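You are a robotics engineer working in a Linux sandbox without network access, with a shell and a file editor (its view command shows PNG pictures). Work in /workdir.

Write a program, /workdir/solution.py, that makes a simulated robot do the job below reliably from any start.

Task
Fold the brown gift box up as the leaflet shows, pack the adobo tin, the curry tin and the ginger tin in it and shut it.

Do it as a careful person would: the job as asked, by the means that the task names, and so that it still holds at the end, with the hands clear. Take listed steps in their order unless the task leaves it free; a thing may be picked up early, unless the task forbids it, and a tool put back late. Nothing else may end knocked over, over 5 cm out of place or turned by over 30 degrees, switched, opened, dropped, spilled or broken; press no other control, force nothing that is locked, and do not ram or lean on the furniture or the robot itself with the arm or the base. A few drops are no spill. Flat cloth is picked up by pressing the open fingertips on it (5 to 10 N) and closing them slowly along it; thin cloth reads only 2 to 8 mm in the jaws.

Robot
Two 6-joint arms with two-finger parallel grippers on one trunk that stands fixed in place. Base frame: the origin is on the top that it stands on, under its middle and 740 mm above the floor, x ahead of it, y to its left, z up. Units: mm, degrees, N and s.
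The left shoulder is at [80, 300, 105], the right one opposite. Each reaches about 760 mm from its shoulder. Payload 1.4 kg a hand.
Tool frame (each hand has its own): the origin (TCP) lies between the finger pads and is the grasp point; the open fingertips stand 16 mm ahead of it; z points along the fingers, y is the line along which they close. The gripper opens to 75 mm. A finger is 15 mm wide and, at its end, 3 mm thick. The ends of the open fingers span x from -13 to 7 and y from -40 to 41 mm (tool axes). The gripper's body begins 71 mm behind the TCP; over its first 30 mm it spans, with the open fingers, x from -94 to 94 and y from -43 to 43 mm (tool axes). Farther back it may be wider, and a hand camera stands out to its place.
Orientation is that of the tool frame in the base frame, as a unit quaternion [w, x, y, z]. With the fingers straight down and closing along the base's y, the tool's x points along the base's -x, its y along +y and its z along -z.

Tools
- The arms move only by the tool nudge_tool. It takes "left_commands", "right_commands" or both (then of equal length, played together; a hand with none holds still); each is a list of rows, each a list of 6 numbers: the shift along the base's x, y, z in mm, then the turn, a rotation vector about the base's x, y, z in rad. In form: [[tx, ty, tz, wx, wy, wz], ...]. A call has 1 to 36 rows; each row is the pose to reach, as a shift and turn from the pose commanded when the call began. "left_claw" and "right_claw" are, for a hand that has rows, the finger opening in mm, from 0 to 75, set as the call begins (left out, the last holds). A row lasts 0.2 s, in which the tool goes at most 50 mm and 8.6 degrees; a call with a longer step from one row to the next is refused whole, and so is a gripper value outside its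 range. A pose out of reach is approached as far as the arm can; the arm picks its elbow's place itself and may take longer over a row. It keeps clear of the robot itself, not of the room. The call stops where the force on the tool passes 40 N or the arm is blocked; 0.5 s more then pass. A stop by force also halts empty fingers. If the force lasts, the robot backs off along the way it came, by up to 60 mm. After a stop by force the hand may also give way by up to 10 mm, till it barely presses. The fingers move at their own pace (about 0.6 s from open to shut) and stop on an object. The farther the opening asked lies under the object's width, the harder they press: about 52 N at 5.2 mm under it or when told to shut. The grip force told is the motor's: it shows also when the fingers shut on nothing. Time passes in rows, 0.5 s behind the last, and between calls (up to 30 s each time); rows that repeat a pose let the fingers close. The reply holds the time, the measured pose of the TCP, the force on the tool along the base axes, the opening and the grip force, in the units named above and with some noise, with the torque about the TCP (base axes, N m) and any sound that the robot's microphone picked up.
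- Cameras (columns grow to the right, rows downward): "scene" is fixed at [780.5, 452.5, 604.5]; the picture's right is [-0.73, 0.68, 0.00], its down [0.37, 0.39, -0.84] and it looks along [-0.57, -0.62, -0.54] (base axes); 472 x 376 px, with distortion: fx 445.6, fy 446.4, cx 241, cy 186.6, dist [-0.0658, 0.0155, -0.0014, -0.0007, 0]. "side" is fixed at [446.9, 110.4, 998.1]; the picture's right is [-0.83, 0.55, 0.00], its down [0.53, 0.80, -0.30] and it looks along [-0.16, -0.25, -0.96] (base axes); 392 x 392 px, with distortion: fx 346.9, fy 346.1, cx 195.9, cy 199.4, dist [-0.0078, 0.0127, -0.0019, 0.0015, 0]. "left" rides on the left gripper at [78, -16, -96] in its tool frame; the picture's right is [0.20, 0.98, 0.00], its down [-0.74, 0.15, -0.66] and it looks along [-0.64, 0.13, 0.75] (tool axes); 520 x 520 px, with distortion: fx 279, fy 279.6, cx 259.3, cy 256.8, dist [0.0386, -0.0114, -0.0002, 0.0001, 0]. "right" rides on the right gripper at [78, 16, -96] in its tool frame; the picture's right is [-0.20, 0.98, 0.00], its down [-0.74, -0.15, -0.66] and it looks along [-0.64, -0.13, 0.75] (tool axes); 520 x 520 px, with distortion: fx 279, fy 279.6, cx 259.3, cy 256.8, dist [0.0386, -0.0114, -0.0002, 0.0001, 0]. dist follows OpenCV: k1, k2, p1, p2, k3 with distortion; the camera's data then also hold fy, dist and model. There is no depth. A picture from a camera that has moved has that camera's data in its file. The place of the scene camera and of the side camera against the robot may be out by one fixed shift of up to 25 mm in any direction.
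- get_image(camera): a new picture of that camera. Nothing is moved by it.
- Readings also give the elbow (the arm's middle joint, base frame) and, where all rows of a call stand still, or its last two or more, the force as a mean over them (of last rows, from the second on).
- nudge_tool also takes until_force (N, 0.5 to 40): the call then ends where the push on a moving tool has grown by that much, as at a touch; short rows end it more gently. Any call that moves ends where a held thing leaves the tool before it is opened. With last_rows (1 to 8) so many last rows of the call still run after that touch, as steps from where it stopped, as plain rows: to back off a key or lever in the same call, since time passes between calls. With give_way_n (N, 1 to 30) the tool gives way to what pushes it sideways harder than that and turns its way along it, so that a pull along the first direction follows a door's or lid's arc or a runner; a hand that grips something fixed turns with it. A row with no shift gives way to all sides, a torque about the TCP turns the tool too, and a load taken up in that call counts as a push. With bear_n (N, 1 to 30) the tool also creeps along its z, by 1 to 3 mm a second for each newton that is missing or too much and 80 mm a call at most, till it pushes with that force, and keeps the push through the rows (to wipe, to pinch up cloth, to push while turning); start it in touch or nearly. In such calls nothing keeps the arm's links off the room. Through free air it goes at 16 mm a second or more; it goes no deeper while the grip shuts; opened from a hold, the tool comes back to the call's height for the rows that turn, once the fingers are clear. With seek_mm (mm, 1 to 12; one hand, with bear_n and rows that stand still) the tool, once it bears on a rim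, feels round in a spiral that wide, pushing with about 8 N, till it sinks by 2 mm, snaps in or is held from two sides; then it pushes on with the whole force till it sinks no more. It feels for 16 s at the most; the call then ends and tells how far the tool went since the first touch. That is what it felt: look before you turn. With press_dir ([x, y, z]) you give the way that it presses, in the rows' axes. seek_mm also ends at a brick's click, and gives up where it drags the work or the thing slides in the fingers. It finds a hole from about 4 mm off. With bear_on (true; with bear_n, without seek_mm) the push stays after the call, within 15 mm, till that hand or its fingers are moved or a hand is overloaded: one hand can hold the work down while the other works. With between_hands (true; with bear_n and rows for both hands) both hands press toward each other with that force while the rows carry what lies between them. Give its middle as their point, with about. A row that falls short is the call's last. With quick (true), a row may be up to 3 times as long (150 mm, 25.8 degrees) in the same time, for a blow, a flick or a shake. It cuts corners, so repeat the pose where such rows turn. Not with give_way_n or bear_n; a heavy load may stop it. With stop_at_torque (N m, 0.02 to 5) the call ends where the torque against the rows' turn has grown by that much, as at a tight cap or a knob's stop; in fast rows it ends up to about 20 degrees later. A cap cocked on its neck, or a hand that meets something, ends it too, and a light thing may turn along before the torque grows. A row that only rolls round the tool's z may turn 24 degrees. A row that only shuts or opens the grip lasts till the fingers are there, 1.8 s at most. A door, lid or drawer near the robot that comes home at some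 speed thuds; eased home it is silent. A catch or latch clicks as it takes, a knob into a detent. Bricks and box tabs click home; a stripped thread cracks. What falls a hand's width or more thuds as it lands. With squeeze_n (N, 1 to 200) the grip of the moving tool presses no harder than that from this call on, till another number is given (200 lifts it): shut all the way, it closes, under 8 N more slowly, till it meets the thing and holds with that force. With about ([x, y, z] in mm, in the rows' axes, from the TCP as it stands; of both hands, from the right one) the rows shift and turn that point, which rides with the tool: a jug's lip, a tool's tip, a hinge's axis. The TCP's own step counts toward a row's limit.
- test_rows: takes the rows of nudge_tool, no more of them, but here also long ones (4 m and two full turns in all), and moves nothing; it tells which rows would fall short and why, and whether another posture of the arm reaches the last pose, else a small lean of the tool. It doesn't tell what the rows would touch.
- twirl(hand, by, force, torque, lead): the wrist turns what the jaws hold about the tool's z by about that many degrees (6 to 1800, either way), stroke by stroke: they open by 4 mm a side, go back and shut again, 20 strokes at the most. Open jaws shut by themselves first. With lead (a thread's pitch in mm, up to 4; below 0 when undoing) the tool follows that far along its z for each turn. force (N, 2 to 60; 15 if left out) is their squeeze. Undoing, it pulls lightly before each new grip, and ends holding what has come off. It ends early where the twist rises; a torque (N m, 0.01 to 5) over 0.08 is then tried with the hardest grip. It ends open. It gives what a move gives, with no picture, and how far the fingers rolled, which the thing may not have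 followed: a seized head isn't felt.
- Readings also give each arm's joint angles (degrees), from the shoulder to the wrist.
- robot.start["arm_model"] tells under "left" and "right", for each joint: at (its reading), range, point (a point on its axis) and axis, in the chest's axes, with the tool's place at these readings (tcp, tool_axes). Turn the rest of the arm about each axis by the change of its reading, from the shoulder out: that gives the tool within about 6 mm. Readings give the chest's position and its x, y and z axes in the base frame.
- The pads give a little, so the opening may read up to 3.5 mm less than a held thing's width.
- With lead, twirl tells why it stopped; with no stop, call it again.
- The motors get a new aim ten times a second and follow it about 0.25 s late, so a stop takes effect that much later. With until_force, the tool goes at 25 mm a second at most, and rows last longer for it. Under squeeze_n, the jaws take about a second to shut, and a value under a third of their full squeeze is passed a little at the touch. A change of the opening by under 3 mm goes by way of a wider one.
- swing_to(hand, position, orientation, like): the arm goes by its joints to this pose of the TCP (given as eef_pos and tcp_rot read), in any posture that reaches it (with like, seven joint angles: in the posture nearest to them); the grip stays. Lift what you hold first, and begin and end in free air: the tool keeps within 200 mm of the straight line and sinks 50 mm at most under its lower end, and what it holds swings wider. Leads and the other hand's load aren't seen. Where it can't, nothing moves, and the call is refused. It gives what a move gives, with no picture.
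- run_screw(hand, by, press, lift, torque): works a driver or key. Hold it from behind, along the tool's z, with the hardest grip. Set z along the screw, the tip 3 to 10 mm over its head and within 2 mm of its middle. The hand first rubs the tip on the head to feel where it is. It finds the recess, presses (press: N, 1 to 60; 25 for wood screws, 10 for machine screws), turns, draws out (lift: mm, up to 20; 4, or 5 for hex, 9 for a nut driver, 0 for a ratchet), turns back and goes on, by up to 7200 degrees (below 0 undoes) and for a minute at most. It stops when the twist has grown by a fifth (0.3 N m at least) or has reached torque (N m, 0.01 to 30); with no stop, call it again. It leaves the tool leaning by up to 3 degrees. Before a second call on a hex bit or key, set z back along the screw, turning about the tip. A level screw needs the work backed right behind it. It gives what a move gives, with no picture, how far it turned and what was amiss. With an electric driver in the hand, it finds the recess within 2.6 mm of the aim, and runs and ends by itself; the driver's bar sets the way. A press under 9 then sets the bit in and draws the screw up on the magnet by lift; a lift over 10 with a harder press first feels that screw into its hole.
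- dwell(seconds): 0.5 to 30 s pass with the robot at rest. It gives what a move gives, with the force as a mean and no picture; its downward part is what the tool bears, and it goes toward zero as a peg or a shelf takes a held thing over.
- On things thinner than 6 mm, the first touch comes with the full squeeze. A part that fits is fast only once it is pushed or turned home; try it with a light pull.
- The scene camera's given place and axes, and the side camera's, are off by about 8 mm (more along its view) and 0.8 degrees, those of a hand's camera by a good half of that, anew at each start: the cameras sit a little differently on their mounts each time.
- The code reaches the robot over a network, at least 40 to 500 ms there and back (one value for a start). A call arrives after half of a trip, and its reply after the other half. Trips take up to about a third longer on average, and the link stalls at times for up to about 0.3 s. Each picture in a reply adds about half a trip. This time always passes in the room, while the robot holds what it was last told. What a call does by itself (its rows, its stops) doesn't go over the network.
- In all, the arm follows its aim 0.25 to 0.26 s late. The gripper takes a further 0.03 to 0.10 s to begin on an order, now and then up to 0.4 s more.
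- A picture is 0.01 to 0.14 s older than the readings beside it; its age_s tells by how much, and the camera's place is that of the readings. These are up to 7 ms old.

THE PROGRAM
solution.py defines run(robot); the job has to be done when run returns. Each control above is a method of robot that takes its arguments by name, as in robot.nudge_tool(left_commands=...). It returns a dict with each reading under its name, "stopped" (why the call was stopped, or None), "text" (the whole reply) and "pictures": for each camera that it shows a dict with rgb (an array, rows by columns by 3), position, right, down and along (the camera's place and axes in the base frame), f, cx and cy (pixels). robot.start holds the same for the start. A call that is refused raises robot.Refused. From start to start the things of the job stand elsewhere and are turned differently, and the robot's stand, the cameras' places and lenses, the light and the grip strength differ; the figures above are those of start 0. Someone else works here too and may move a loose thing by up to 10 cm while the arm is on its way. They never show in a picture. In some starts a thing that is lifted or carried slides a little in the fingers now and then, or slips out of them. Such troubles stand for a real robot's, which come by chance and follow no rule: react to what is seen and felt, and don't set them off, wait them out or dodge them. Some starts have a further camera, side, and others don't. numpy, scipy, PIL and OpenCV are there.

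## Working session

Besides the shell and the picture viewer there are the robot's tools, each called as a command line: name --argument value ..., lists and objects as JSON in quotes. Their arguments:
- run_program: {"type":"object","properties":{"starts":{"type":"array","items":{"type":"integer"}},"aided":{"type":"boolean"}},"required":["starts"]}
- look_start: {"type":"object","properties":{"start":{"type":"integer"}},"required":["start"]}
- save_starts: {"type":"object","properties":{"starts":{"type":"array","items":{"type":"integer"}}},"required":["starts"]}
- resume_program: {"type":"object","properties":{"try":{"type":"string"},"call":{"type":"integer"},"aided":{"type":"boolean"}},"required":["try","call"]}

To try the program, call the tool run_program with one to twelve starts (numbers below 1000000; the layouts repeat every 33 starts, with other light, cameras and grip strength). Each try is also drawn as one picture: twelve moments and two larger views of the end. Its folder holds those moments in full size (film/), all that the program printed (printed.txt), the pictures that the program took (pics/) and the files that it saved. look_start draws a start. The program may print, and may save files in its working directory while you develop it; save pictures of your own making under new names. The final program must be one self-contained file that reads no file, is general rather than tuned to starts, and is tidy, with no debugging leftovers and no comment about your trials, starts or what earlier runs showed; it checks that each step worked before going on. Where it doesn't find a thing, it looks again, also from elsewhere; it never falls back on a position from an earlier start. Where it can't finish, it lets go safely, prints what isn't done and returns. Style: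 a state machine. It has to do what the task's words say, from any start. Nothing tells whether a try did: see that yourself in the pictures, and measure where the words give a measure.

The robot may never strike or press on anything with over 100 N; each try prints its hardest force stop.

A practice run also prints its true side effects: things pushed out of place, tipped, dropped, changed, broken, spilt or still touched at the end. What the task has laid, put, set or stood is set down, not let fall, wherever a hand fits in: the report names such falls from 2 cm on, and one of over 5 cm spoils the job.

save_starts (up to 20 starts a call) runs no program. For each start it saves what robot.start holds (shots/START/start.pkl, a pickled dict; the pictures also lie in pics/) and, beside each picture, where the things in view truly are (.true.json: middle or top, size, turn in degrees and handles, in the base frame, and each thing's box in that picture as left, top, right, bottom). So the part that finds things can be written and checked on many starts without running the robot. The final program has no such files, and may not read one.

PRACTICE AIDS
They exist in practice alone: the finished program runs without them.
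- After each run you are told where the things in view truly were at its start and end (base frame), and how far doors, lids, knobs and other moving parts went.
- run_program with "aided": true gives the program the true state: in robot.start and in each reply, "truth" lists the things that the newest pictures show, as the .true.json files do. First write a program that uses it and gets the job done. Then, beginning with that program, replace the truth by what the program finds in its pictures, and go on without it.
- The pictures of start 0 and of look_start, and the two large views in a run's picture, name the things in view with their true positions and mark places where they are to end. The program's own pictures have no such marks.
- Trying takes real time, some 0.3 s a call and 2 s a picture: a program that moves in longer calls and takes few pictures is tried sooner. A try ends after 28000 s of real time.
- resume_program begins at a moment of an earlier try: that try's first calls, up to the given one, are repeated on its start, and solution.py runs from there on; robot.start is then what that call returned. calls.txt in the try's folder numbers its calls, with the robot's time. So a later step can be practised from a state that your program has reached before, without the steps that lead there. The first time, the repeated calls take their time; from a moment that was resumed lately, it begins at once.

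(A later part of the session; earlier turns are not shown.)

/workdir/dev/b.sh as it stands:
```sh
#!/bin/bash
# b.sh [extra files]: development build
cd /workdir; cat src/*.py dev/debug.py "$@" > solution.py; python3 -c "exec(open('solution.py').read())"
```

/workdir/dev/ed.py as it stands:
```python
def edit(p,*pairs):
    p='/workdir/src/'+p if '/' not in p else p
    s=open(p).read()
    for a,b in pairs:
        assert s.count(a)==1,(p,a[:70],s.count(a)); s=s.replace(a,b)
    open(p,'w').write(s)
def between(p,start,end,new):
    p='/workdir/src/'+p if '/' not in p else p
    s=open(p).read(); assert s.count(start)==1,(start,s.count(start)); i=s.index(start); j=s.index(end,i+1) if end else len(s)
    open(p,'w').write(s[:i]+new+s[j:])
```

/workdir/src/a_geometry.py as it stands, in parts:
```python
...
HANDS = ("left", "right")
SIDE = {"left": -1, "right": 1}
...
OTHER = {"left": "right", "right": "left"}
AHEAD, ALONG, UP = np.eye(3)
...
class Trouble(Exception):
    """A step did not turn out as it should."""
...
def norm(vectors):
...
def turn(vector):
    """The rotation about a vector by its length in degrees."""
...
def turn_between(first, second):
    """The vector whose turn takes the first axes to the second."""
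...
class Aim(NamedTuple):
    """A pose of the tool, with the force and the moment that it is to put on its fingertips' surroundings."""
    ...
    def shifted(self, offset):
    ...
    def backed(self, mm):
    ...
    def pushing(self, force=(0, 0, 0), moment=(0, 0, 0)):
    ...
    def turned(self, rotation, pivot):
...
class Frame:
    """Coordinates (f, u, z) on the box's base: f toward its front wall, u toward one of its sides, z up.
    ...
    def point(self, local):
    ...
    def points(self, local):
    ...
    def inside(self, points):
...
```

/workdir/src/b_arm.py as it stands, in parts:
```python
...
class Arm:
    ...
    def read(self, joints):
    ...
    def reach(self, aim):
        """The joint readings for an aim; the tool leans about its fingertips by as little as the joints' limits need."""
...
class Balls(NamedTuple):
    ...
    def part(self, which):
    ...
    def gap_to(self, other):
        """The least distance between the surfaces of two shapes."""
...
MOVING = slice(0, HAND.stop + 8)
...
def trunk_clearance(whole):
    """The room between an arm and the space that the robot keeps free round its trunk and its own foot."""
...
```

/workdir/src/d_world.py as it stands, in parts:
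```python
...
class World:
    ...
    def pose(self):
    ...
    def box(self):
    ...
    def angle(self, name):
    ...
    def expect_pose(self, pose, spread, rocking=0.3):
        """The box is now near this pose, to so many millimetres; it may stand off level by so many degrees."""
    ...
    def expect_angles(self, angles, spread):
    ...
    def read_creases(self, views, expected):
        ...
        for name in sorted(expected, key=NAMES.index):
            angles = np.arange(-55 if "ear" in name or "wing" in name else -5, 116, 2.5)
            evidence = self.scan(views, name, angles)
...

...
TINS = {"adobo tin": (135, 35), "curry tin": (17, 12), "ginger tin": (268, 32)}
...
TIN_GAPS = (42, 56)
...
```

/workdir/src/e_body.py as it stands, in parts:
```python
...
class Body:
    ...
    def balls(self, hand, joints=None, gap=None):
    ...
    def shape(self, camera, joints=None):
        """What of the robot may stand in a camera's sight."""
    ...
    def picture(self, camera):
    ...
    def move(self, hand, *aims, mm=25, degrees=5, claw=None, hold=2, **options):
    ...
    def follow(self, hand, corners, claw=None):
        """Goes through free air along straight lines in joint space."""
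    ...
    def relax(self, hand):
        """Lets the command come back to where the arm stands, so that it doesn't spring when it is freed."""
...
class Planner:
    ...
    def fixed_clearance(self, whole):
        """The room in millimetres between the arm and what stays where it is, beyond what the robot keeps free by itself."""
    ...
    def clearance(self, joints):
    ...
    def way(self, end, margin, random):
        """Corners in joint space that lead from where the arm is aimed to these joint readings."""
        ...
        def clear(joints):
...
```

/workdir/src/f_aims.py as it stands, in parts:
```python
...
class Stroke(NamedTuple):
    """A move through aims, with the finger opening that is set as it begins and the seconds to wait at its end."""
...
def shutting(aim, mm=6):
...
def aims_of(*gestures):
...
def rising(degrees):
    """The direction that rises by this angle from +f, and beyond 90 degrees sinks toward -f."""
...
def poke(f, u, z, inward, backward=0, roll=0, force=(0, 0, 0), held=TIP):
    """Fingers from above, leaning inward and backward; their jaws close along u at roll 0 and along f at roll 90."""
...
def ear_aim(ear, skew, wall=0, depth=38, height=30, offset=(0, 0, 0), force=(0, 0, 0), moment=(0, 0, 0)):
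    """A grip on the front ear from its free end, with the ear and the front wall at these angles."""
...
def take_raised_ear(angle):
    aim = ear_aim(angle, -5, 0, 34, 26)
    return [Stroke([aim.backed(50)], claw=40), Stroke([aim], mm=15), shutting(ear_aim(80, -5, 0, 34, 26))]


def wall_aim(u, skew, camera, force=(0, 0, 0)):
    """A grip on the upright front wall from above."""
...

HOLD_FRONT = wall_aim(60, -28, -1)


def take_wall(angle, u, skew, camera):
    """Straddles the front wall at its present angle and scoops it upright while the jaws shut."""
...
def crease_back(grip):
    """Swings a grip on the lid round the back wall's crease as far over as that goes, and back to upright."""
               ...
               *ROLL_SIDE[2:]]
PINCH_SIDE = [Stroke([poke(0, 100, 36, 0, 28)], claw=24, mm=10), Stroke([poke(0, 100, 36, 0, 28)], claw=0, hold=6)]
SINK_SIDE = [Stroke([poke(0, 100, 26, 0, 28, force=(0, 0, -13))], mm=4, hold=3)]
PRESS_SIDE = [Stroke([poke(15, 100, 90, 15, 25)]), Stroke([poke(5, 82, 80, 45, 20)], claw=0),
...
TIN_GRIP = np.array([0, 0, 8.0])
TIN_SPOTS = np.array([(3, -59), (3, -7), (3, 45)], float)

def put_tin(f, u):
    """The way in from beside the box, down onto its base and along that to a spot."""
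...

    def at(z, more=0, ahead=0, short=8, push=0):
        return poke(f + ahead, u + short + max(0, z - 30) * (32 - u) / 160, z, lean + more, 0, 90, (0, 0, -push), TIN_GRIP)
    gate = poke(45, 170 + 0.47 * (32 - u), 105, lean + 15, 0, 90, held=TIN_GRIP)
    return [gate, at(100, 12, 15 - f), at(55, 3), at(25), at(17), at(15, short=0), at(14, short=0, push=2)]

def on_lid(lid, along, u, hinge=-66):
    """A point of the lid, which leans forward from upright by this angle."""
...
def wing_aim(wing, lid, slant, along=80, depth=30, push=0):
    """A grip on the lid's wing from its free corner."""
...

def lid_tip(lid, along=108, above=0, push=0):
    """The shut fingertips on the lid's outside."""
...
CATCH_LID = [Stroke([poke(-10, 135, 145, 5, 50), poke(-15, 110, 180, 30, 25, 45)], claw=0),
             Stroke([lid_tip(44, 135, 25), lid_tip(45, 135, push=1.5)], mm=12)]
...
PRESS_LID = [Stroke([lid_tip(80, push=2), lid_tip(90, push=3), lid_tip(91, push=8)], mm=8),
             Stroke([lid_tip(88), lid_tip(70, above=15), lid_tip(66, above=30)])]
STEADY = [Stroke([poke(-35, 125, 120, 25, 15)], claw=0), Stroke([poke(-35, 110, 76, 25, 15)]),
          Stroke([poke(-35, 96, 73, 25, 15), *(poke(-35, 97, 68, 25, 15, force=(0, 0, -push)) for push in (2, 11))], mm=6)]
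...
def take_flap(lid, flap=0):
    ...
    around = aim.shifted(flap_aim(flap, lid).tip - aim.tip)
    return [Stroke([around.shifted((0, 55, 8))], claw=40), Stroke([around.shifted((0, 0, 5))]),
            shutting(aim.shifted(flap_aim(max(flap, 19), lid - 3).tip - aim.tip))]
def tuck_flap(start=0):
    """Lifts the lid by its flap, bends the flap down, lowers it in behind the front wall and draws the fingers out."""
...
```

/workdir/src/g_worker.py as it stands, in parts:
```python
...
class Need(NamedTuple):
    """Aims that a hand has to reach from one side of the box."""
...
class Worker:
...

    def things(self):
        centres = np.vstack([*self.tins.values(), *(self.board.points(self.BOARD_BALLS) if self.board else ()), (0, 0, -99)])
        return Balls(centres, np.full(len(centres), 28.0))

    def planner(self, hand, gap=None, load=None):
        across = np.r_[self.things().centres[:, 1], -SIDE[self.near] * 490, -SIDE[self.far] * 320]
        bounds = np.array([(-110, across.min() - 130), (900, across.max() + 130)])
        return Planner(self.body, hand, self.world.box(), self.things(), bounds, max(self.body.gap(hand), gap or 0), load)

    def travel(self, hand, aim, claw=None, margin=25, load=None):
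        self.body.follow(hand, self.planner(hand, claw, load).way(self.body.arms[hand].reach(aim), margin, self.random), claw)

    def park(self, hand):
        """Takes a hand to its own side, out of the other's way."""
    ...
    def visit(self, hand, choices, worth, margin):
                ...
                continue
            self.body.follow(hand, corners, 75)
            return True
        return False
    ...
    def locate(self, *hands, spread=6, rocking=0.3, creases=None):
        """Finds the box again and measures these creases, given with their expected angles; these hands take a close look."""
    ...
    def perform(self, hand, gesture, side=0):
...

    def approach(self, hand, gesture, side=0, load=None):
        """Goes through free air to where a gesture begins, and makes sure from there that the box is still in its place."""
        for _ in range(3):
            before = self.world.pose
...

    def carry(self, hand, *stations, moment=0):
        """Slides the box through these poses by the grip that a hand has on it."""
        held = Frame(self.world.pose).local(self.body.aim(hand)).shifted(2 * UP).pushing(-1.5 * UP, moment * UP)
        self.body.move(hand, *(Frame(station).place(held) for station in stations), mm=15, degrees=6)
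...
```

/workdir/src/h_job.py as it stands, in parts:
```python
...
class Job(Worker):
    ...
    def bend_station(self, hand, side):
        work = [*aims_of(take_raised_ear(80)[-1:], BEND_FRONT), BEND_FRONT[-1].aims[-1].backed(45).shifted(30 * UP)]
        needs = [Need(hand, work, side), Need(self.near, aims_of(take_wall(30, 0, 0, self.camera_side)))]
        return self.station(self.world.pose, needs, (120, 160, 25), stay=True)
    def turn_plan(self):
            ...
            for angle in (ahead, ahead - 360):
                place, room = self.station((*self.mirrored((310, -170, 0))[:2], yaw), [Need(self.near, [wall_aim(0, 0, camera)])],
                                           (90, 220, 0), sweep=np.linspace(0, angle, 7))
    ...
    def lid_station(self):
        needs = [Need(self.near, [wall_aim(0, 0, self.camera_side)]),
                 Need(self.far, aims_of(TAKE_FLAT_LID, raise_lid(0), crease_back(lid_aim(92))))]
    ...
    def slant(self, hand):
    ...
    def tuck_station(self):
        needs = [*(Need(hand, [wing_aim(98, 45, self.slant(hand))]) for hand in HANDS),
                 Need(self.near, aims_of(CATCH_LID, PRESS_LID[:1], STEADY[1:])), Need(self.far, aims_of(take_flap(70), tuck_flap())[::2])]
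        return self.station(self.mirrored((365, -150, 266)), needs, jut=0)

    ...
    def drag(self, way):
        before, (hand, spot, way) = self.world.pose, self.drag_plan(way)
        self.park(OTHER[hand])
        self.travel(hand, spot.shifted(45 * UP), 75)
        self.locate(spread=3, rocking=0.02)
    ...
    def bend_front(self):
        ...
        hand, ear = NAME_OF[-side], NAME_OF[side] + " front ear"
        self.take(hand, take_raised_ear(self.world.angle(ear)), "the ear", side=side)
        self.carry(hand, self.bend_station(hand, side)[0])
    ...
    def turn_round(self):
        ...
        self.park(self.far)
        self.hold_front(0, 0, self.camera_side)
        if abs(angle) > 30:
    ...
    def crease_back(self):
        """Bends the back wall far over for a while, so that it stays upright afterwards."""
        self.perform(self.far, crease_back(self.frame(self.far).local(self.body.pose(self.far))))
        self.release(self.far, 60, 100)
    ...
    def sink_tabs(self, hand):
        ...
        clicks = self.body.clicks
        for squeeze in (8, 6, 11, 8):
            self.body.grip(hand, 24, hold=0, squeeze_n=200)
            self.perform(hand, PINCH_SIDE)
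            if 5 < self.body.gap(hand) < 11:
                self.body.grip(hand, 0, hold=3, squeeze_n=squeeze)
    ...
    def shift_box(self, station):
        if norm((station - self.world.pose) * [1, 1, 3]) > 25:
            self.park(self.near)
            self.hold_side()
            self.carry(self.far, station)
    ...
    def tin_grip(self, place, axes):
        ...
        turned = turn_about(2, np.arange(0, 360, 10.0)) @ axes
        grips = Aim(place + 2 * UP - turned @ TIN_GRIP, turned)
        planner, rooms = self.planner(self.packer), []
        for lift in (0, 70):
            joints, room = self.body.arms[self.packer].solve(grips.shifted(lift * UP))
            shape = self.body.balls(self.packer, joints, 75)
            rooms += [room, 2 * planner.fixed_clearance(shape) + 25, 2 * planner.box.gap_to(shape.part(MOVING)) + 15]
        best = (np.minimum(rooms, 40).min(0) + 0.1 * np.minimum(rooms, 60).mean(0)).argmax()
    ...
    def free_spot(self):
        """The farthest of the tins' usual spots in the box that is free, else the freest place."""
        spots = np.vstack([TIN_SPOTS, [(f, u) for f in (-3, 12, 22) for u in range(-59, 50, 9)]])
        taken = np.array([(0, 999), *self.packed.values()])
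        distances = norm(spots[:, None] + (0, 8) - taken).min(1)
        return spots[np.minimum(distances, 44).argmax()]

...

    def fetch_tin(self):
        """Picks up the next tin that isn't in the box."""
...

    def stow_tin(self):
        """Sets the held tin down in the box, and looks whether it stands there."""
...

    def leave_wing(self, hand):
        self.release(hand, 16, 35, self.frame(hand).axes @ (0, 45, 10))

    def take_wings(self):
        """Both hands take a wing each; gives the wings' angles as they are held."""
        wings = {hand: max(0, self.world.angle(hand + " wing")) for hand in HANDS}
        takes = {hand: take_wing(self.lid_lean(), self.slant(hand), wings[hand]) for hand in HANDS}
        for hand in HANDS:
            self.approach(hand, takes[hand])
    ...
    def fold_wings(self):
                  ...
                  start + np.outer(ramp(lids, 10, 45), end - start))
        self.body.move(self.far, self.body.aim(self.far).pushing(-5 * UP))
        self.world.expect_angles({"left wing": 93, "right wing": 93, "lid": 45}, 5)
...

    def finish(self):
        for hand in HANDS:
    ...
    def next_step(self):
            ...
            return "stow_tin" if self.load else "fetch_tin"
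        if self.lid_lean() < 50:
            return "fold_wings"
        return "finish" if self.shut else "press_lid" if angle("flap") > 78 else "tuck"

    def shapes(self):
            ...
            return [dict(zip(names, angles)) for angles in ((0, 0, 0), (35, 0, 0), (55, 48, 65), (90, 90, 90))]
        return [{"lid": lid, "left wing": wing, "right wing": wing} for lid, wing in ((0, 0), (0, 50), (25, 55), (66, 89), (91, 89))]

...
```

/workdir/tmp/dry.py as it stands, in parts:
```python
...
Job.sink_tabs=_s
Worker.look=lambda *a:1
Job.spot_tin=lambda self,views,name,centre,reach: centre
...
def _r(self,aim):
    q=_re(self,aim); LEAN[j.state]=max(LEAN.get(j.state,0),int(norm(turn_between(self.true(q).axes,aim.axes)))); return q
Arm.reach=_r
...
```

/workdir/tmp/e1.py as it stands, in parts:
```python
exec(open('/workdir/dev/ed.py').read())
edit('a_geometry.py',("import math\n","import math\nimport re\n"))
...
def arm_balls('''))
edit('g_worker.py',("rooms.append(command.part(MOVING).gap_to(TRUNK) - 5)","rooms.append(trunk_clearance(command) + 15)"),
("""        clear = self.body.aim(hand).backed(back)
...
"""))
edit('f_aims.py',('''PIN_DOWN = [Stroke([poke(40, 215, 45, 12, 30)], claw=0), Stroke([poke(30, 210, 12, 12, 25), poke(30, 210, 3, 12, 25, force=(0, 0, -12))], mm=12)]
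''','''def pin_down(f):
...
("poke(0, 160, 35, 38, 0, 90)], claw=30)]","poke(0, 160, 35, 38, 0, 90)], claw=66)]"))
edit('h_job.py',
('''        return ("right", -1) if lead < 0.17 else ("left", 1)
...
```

```bash
cd /workdir && python3 - <<'EOF'
exec(open('dev/ed.py').read())
# gestures
edit('f_aims.py',('''    aim = ear_aim(angle, -5, 0, 34, 26)
    return [Stroke([aim.backed(50)], claw=40), Stroke([aim], mm=15), shutting(ear_aim(80, -5, 0, 34, 26))]''',
'''    aim = ear_aim(max(angle, 45), -5, 0, 40, 26)
    return [Stroke([aim.backed(45)], claw=34), Stroke([aim], mm=12), shutting(ear_aim(80, -5, 0, 34, 26))]'''),
('''HOLD_FRONT = wall_aim(60, -28, -1)
''','''HOLD_FRONT = wall_aim(60, -28, -1)
TURNING_GRIP = (35, 0)
'''),
('''PINCH_SIDE = [Stroke([poke(0, 100, 36, 0, 28)], claw=24, mm=10), Stroke([poke(0, 100, 36, 0, 28)], claw=0, hold=6)]
''',''),
('''SINK_SIDE = [''','''

def pinch_side(height):
    return [Stroke([poke(0, 100, height, 0, 28)], mm=10), Stroke([poke(0, 100, height, 0, 28)], claw=0, hold=6)]


SINK_SIDE = ['''),
('''TIN_SPOTS = np.array([(3, -59), (3, -7), (3, 45)], float)''','''TIN_SPOTS = np.array([(3, -60), (3, -8), (3, 43)], float)
TIN_SLIDE = 17'''),
('ahead=0, short=8, push=0','ahead=0, short=TIN_SLIDE, push=0'),
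('at(17), at(15, short=0)','at(16), at(15, short=0)'))
between('f_aims.py','def lid_tip(','STEADY = [','''def lower_lid(start, push):
    """Sets the shut fingertips on the lid's outside, follows it round its crease and ends with this push."""
    def at(lid, above=0, down=0):
        f, u, z = on_lid(lid, 110, np.interp(start, (50, 65), (76, 45))) + (2.5 + above) * rising(180 - lid)
        return poke(f, u, z, 48, -12, 75, (0, 0, -down))
    end = np.interp(push, (3, 8), (88, 91))
    return [Stroke([at(start - 2, 28)], claw=0), Stroke([at(start), at(start + 1, down=1.5)], mm=12),
            Stroke([*(at(lid, down=2.5) for lid in np.linspace(start, end, 6)[1:]), at(end, down=push)], mm=8, hold=10),
            Stroke([at(86), at(76, 5), at(66, 25)], mm=12)]


''')
edit('f_aims.py',('''    return [Stroke([around.shifted((0, 55, 8))], claw=40)''','''    return [Stroke([around.shifted((0, 55, 8))], claw=40)'''))
edit('d_world.py',('''-55 if "ear" in name or "wing" in name else -5''','''-55 if name.endswith(("ear", "wing", "lid", "flap")) else -5'''))
# worker
edit('g_worker.py',('''    def things(self):
        centres = np.vstack([*self.tins.values(), *(self.board.points(self.BOARD_BALLS) if self.board else ()), (0, 0, -99)])
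''','''    def things(self, board=True):
        centres = np.vstack([*self.tins.values(), *(self.board.points(self.BOARD_BALLS) if board and self.board else ()), (0, 0, -99)])
'''),
('''    def planner(self, hand, gap=None, load=None):''','''    def planner(self, hand, gap=None, load=None, board=True):'''),
('''self.world.box(), self.things(), bounds''','''self.world.box(), self.things(board), bounds'''),
('''    def travel(self, hand, aim, claw=None, margin=25, load=None):
        self.body.follow(hand, self.planner(hand, claw, load).way(self.body.arms[hand].reach(aim), margin, self.random), claw)
''','''    def follow(self, hand, corners, claw):
        """Goes along a way; where the hand sets out from close by something, the fingers move only at the end."""
        cramped = claw is not None and self.planner(hand, claw).clearance(self.body.joints(hand)) < 12
        self.body.follow(hand, corners, None if cramped else claw)
        if cramped:
            self.body.grip(hand, claw, hold=0)

    def travel(self, hand, aim, claw=None, margin=25, load=None):
        self.follow(hand, self.planner(hand, claw, load).way(self.body.arms[hand].reach(aim), margin, self.random), claw)
'''),
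('''            self.body.follow(hand, corners, 75)
''','''            self.follow(hand, corners, 75)
'''),
('''    def approach(self, hand, gesture, side=0, load=None):
        """Goes through free air to where a gesture begins, and makes sure from there that the box is still in its place."""
''','''    def make_room(self, hand, gesture, side):
        """Parks the other hand if it is idle and stands in the way of a gesture."""
        joints = np.array([self.body.arms[hand].reach(self.frame(hand, side).place(aim)) for aim in aims_of(gesture)])
        if OTHER[hand] not in self.holders and self.body.balls(hand, joints, 75).gap_to(self.body.balls(OTHER[hand])).min() < 45:
            self.park(OTHER[hand])

    def approach(self, hand, gesture, side=0, load=None):
        """Goes through free air to where a gesture begins, and makes sure from there that the box is still in its place."""
        self.make_room(hand, gesture, side)
'''),
('''    def carry(self, hand, *stations, moment=0):
        """Slides the box through these poses by the grip that a hand has on it."""
''','''    def detour(self, station):
        """A pose to pass through on the way to a station: midway, or turned earlier or later where that keeps the box clear."""
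        now = self.world.pose
        vias = now + (station - now) * [(0.5, 0.5, 0.5), (0.6, 0.6, 0.2), (0.2, 0.2, 0.6)]
        rooms = [self.floor_room(np.vstack([np.linspace(now, via, 5)[2:], np.linspace(via, station, 5)[1:3]])).min() for via in vias]
        return vias[(np.minimum(rooms, 10) + (4, 0, 0)).argmax()]

    def carry(self, hand, *stations, moment=0):
        """Slides the box through these poses by the grip that a hand has on it."""
        stations = stations if len(stations) > 1 else (self.detour(*stations), *stations)
'''))
# job
edit('h_job.py',('take_wall(30, 0, 0, self.camera_side)','take_wall(30, *TURNING_GRIP, self.camera_side)'),
('[Need(self.near, [wall_aim(0, 0, camera)])]','[Need(self.near, [wall_aim(*TURNING_GRIP, camera)])]'),
('[wall_aim(0, 0, self.camera_side)]','[wall_aim(*TURNING_GRIP, self.camera_side)]'),
('self.hold_front(0, 0, self.camera_side)','self.hold_front(*TURNING_GRIP, self.camera_side)'),
('''                 Need(self.near, aims_of(CATCH_LID, PRESS_LID[:1], STEADY[1:])), Need(self.far, aims_of(take_flap(70), tuck_flap())[::2])]
        return self.station(self.mirrored((365, -150, 266)), needs, jut=0)''',
'''                 Need(self.near, aims_of(STEADY[1:])), Need(self.far, aims_of(lower_lid(45, 3)[:3], take_flap(70), tuck_flap())[::2])]
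        return self.station(self.mirrored((355, -150, 266)), needs, jut=-12)'''),
('''        self.take(hand, take_raised_ear(''','''        self.park(OTHER[hand])
        self.take(hand, take_raised_ear('''),
('''        self.perform(self.far, crease_back(''','''        self.park(self.near)
        self.perform(self.far, crease_back('''),
('''        for squeeze in (8, 6, 11, 8):
            self.body.grip(hand, 24, hold=0, squeeze_n=200)
            self.perform(hand, PINCH_SIDE)
''','''        for gap, height, squeeze in [(24, 36, 8), *((28, 27, squeeze) for squeeze in (8, 8, 6, 11, 8, 6, 11))]:
            self.body.grip(hand, gap, hold=0, squeeze_n=200)
            self.perform(hand, pinch_side(height))
'''),
('''        grips = Aim(place + 2 * UP - turned @ TIN_GRIP, turned)
        planner, rooms = self.planner(self.packer), []
''','''        grips = Aim(place + 3.5 * UP - turned @ TIN_GRIP, turned)
        planner, rooms = self.planner(self.packer, board=False), []
'''),
('rooms += [room, 2 * planner.fixed_clearance(shape) + 25, 2 * planner.box.gap_to(shape.part(MOVING)) + 15]',
 'rooms += [room, trunk_clearance(shape), 2 * planner.fixed_clearance(shape) + 25, 2 * planner.box.gap_to(shape.part(MOVING)) + 15]'),
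('norm(spots[:, None] + (0, 8) - taken).min(1)','norm(spots[:, None] + (0, TIN_SLIDE) - taken).min(1)'),
('np.minimum(distances, 44)','np.minimum(distances, 53)'),
('range(-59, 50, 9)','range(-60, 49, 9)'))
between('h_job.py','    def fetch_tin(self):','    def stow_tin(self):','''    def reach_tin(self, name, place, axes):
        """Lowers the open hand round a tin, with a look at each height; gives whether it has stayed, and where it is."""
        hand, grip = self.packer, self.tin_grip(place, axes)
        self.travel(hand, grip.shifted(70 * UP), 75)
        for lower in (30, 0, None):
            seen = self.spot_tin([self.body.picture(hand)], name, place, 150)
            if seen is None and lower is None:
                break
            if seen is None or norm(seen - place) > 12:
                self.body.move(hand, grip.shifted(70 * UP))
                return False, seen
            grip, place = grip.shifted(seen - place), seen
            self.body.move(hand, grip.shifted((lower or 0) * UP), mm=12)
        return True, place

    def fetch_tin(self):
        """Picks up the next tin that isn't in the box."""
        hand, name = self.packer, next(name for name in TINS if name not in self.packed)
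        if not self.packed:
            self.shift_box(self.packing_station()[0])
        self.park(OTHER[hand])
        axes = self.frame(hand).place(put_tin(*self.free_spot())[-1]).axes
        place = self.tins.pop(name, None)
        for _ in range(5):
            if place is None:
                place = self.seek_tin(name, self.body.pose(hand).tip * [1, 1, 0])
            if self.is_inside(place):
                self.note_tin(name, place)
                return self.next_step()
            reached, place = self.reach_tin(name, place, axes)
            if reached:
                self.body.grip(hand, 0, squeeze_n=30, hold=4)
                self.check_grip(hand, "the " + name, *TIN_GAPS)
                self.load = name
                self.body.move(hand, self.body.aim(hand).shifted(45 * UP), mm=15)
                return "stow_tin"
        raise Trouble(f"the {name} does not stay in its place")

''')
between('h_job.py','    def leave_wing(self, hand):','    def take_wings(','''    def leave_wing(self, hand):
        """Lets a wing come to rest on the side wall, and draws the fingers off it."""
        frame, aim = self.frame(hand), self.body.aim(hand)
        crease, direction = frame.point(on_lid(45, 0, 92)), SIDE[hand] * frame.axes @ rising(45)
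        self.body.move(hand, aim.turned(turn(8 * direction), crease).pushing(), mm=6)
        self.release(hand, 26, 45, frame.axes @ (0, 60, 15))

''')
between('h_job.py','        self.body.move(self.far, self.body.aim(self.far).pushing(-5 * UP))','    def finish(self):','''        self.body.move(self.near, self.body.aim(self.near).pushing(-3 * UP))
        self.world.expect_angles({"left wing": 92, "right wing": 92, "lid": 45}, 4)
        self.world.expect_angles({"back": 88}, 2)
        self.world.expect_pose(end, 8)
        self.leave_wing(self.far)
        self.locate(spread=8, rocking=1)
        return "press_lid"

    def press_lid(self):
        """Presses the lid down and looks where it comes to rest: that creases it, or shuts the box once the flap is tucked in."""
        tucked = self.world.angle("flap") > 78
        gesture = lower_lid(min(self.lid_lean(), 84), 8 if tucked else 3)
        self.approach(self.far, gesture)
        self.perform(self.far, gesture[:2])
        if self.near in self.holders:
            self.leave_wing(self.near)
        self.perform(self.far, gesture[2:])
        self.world.expect_angles({"back": 90, "left wing": 89, "right wing": 89}, 1.5)
        self.locate(self.far, self.near, spread=12, creases={"lid": 91 if tucked else 66, "flap": 87 if tucked else self.world.angle("flap")})
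        self.confirm("lid", 84 if tucked else 55)
        self.shut = tucked and self.world.angle("flap") > 78
        return "finish" if self.shut else "tuck"

    def tuck(self):
        """One hand steadies the box while the other bends the flap and lowers it in behind the front wall."""
        flap = self.world.angle("flap")
        self.do(self.near, STEADY)
        self.holders.append(self.near)
        if abs(self.frame(self.near).inside(self.body.pose(self.near).tip)[2] - 67) > 9:
            raise Trouble("the steadying hand has missed the side wall's top")
        self.take(self.far, take_flap(self.lid_lean(), flap), "the flap")
        self.perform(self.far, tuck_flap(flap))
        self.holders.clear()
        self.body.relax(self.near)
        self.body.move(self.near, self.body.aim(self.near).shifted(self.frame(self.near).axes @ (0, 35, 70)))
        self.locate(self.far, spread=5, creases={"lid": 70, "flap": 95})
        self.confirm("flap", 78)
        return "press_lid"

''')
edit('h_job.py',('''        if self.lid_lean() < 50:
            return "fold_wings"
        return "finish" if self.shut else "press_lid" if angle("flap") > 78 else "tuck"''',
'''        if self.lid_lean() < 30 or min(angle("left wing"), angle("right wing")) < 75:
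            return "fold_wings"
        return "finish" if self.shut else "press_lid" if angle("flap") > 78 or self.lid_lean() < 55 else "tuck"'''),
('((0, 0), (0, 50), (25, 55), (66, 89), (91, 89))','((0, 0), (0, 50), (25, 55), (40, 89), (66, 89), (91, 89))'))
EOF
cat tmp/dryall.sh; cat dev/fake.py; python3 - <<'EOF'
exec(open('/workdir/dev/load.py').read())
for hand in HANDS:
    fr=Frame((350,-120,270),SIDE[hand]); a=fr.place(wing_aim(98,45,60)); b=fr.place(wing_aim(90,45,60))
    c=a.turned(turn(8*SIDE[hand]*fr.axes@rising(45)),fr.point(on_lid(45,0,92))); print(hand,norm(c.place-b.place),norm(turn_between(c.axes,b.axes)))
EOF
```

```text
#!/bin/bash
cd /workdir; export OMP_NUM_THREADS=1
python3 tmp/dry.py $(seq 0 2 32) > tmp/d0.txt 2>&1 & python3 tmp/dry.py $(seq 1 2 31) > tmp/d1.txt 2>&1; wait; cat tmp/d0.txt tmp/d1.txt | sort -n
"""A kinematic stand-in for the robot: follows the rows exactly and returns the start's pictures."""
class Fake:
    class Refused(Exception): pass
    def __init__(self, S):
        self.start=S; self.arms={h:Arm(S['arm_model'][h],np.array(S['chest position'])) for h in HANDS}
        self.now={k:v for k,v in S.items() if k!='pictures'}; self.q={h:np.array(S[h+'_joint angles'])[Arm.JOINTS] for h in HANDS}; self.q0=dict(self.q); self.time=0; self.calls=0
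    def nudge_tool(self,**a):
        n=0
        for h in HANDS:
            rows=a.get(h+'_commands')
            if rows:
                p=self.arms[h].read(self.q[h]); r=np.array(rows[-1]); n=len(rows)
                self.q[h]=self.arms[h].solve(Aim(p.place+r[:3],turn(np.degrees(r[3:]))@p.axes))[0]
                j=np.zeros(7); j[Arm.JOINTS]=self.q[h]; self.now[h+'_joint angles']=j.tolist()
                if h+'_claw' in a: self.now[h+'_finger_gap']=a[h+'_claw']
        self.time+=.2*n+.8; self.calls+=1
        return dict(self.now,text='',stopped=None)
    def dwell(self,seconds): self.time+=seconds; return dict(self.now,text='',stopped=None)
    def get_image(self,camera):
        p=dict(self.start['pictures'][camera]); p['rgb']=p['rgb']*0
        if camera in HANDS:
            a,b=self.arms[camera].read(self.q0[camera]),self.arms[camera].read(self.q[camera]); T=b.axes@a.axes.T
            p['position']=b.place+T@(p['position']-a.place)
            for k in ('right','down','along'): p[k]=T@p[k]
        return {'pictures':{camera:p},'text':'','stopped':None}
left 2.0097183471152322e-14 2.0323188216237945e-15
right 1.4210854715202004e-14 2.7164649176804853e-15
```

```bash
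cd /workdir && sed -i 's/^Worker.look=lambda \*a:1/Worker.look=lambda *a:1\nBody.pose=lambda self,hand:self.aim(hand).pushing()/' tmp/dry.py && export OMP_NUM_THREADS=1 && (python3 tmp/dry.py 2 7 29 > tmp/d0.txt 2>&1 & python3 tmp/dry.py 1 24 16 > tmp/d1.txt 2>&1; wait; cat tmp/d0.txt tmp/d1.txt)
```

```text
2 ok  {'fetch_tin': 4, 'press_lid': 7}
7 ok  {'press_lid': 14}
29 ok  {}
1 ok  {'press_lid': 14}
24 ok  {}
16 ok  {}
```

```bash
cd /workdir && sed -e 's/LEAN\[j.state\]=max(LEAN.get(j.state,0),int(norm(turn_between(self.true(q).axes,aim.axes)))); return q/a=int(norm(turn_between(self.true(q).axes,aim.axes))); a>2 and print(j.state,[f.name for f in traceback.extract_stack()[-6:-1]],a,aim.tip.round(),q.round()); return q/' tmp/dry.py > tmp/dry2.py && export OMP_NUM_THREADS=1 && (V=1 python3 tmp/dry2.py 2 > tmp/d0.txt 2>&1 & V=1 python3 tmp/dry2.py 7 > tmp/d1.txt 2>&1; wait; cat tmp/d0.txt tmp/d1.txt | cut -c1-400)
```

```text
fetch_tin ['<module>', 'fetch_tin', 'reach_tin', 'travel'] 4 [106. 135.  83.] [  68.  -18.  124.   82.   70. -115.]
fetch_tin ['<module>', 'fetch_tin', 'reach_tin', 'move', 'line'] 4 [106. 135.  43.] [  68.  -17.  133.   73.   70. -115.]
fetch_tin ['<module>', 'fetch_tin', 'reach_tin', 'move', 'line'] 3 [106. 135.  13.] [  68.  -15.  138.   65.   70. -115.]
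fetch_tin ['<module>', 'fetch_tin', 'reach_tin', 'move', 'line'] 3 [106. 135.  13.] [  68.  -15.  138.   65.   70. -115.]
press_lid ['press_lid', 'leave_wing', 'release', 'move', 'line'] 7 [ 226. -278.  121.] [ 73. -57. 148.  79. 158.  81.]
press_lid ['press_lid', 'leave_wing', 'release', 'move', 'line'] 7 [ 223. -297.  126.] [ 70. -65. 148.  81. 157.  74.]
2 ok regr25[ 296 -176   79] bend25[ 336 -243   95] lid_25[ 345 -205  -74] side25[ 305 -255  -92] side25[ 341 -133 -100] pack25[ 310 -132 -112] wing14[ 310 -132 -112] tuck25[ 305 -158 -101] {}
press_lid ['press_lid', 'leave_wing', 'release', 'move', 'line'] 7 [ 223. -258.  111.] [ 81. -43. 147.  84. 157. 100.]
press_lid ['press_lid', 'leave_wing', 'release', 'move', 'line'] 10 [ 218. -278.  116.] [ 77. -52. 146.  84. 154.  89.]
press_lid ['press_lid', 'leave_wing', 'release', 'move', 'line'] 13 [ 214. -297.  121.] [ 66. -79. 148.  72. 147.  48.]
press_lid ['press_lid', 'leave_wing', 'release', 'move', 'line'] 14 [ 210. -317.  126.] [ 54. -73. 145.  72. 144.  48.]
7 ok regr25[ 303 -201   73] bend25[ 324 -254   97] lid_22[ 337 -214  -73] side25[ 304 -253  -93] side25[ 337 -100  -97] pack25[ 318 -136 -102] wing14[ 318 -136 -102] tuck15[ 296 -181 -103] {}
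```

```bash
cd /workdir && python3 - <<'EOF'
exec(open('dev/ed.py').read())
edit('h_job.py',('self.release(hand, 26, 45, frame.axes @ (0, 60, 15))','self.release(hand, 26, 48)'),
('''            self.leave_wing(self.near)
        self.perform''','''            self.leave_wing(self.near)
            self.park(self.near)
        self.perform'''),
('Need(hand, [wing_aim(98, 45, self.slant(hand))]) for hand','Need(hand, [wing_aim(98, 45, self.slant(hand)), wing_aim(90, 45, self.slant(hand)).backed(48)]) for hand'),
('self.mirrored((355, -150, 266)), needs, jut=-12','self.mirrored((360, -140, 268)), needs, jut=-3'))
EOF
export OMP_NUM_THREADS=1; (V=1 python3 tmp/dry2.py 2 29 > tmp/d0.txt 2>&1 & V=1 python3 tmp/dry2.py 7 1 > tmp/d1.txt 2>&1; wait; cat tmp/d0.txt tmp/d1.txt | cut -c1-400)
```

```text
fetch_tin ['<module>', 'fetch_tin', 'reach_tin', 'travel'] 4 [106. 135.  83.] [  68.  -18.  124.   82.   70. -115.]
fetch_tin ['<module>', 'fetch_tin', 'reach_tin', 'move', 'line'] 4 [106. 135.  43.] [  68.  -17.  133.   73.   70. -115.]
fetch_tin ['<module>', 'fetch_tin', 'reach_tin', 'move', 'line'] 3 [106. 135.  13.] [  68.  -15.  138.   65.   70. -115.]
fetch_tin ['<module>', 'fetch_tin', 'reach_tin', 'move', 'line'] 3 [106. 135.  13.] [  68.  -15.  138.   65.   70. -115.]
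2 ok regr25[ 296 -176   79] bend25[ 336 -243   95] lid_25[ 345 -205  -74] side25[ 305 -255  -92] side25[ 341 -133 -100] pack25[ 310 -132 -112] wing14[ 310 -132 -112] tuck22[ 337 -134  -98] {}
29 ok regr25[317 159  99] bend25[311 251  81] lid_25[ 336  180 -106] side25[305 255 -88] side25[343  82 -85] pack25[318  63 -79] wing14[318  63 -79] tuck23[332 127 -83] {}
7 ok regr25[ 303 -201   73] bend25[ 324 -254   97] lid_22[ 337 -214  -73] side25[ 304 -253  -93] side25[ 337 -100  -97] pack25[ 318 -136 -102] wing14[ 318 -136 -102] tuck13[ 347 -113  -92] {}
tuck ['tuck', 'take', 'do', 'approach', 'make_room'] 3 [278.  -5. 141.] [ 25.  21. 132. -48.   4.  81.]
tuck ['tuck', 'take', 'do', 'approach', 'travel'] 3 [278.  -5. 141.] [ 25.  21. 132. -48.   4.  81.]
tuck ['take', 'do', 'perform', 'move', 'line'] 3 [278.  -5. 141.] [ 25.  21. 132. -48.   4.  81.]
1 ok regr19[ 288 -196   80] bend25[ 323 -224  102] lid_24[ 341 -216  287] side25[ 305 -255  268] side25[ 340 -120  263] pack25[ 307 -136  246] wing14[ 307 -136  246] tuck18[ 335 -149  259] {}
```

```bash
cd /workdir && grep -n "self.release(hand, 26, 48)\|jut=-3\|def reach_tin\|def after_shortfall" src/*.py
cat tmp/x.py; dev/b.sh tmp/x.py && wc -l solution.py
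```

```text
src/e_body.py:123:    def after_shortfall(self, commands, before):
src/h_job.py:83:        return self.station(self.mirrored((360, -140, 268)), needs, jut=-3)
src/h_job.py:406:    def reach_tin(self, name, place, axes):
src/h_job.py:472:        self.release(hand, 26, 48)
SETBACKS = 4
2424 solution.py
```

```bash
cd /workdir && (nohup tmp/dryall.sh > tmp/dryall.txt 2>&1 &); echo started
```

```text
started
```

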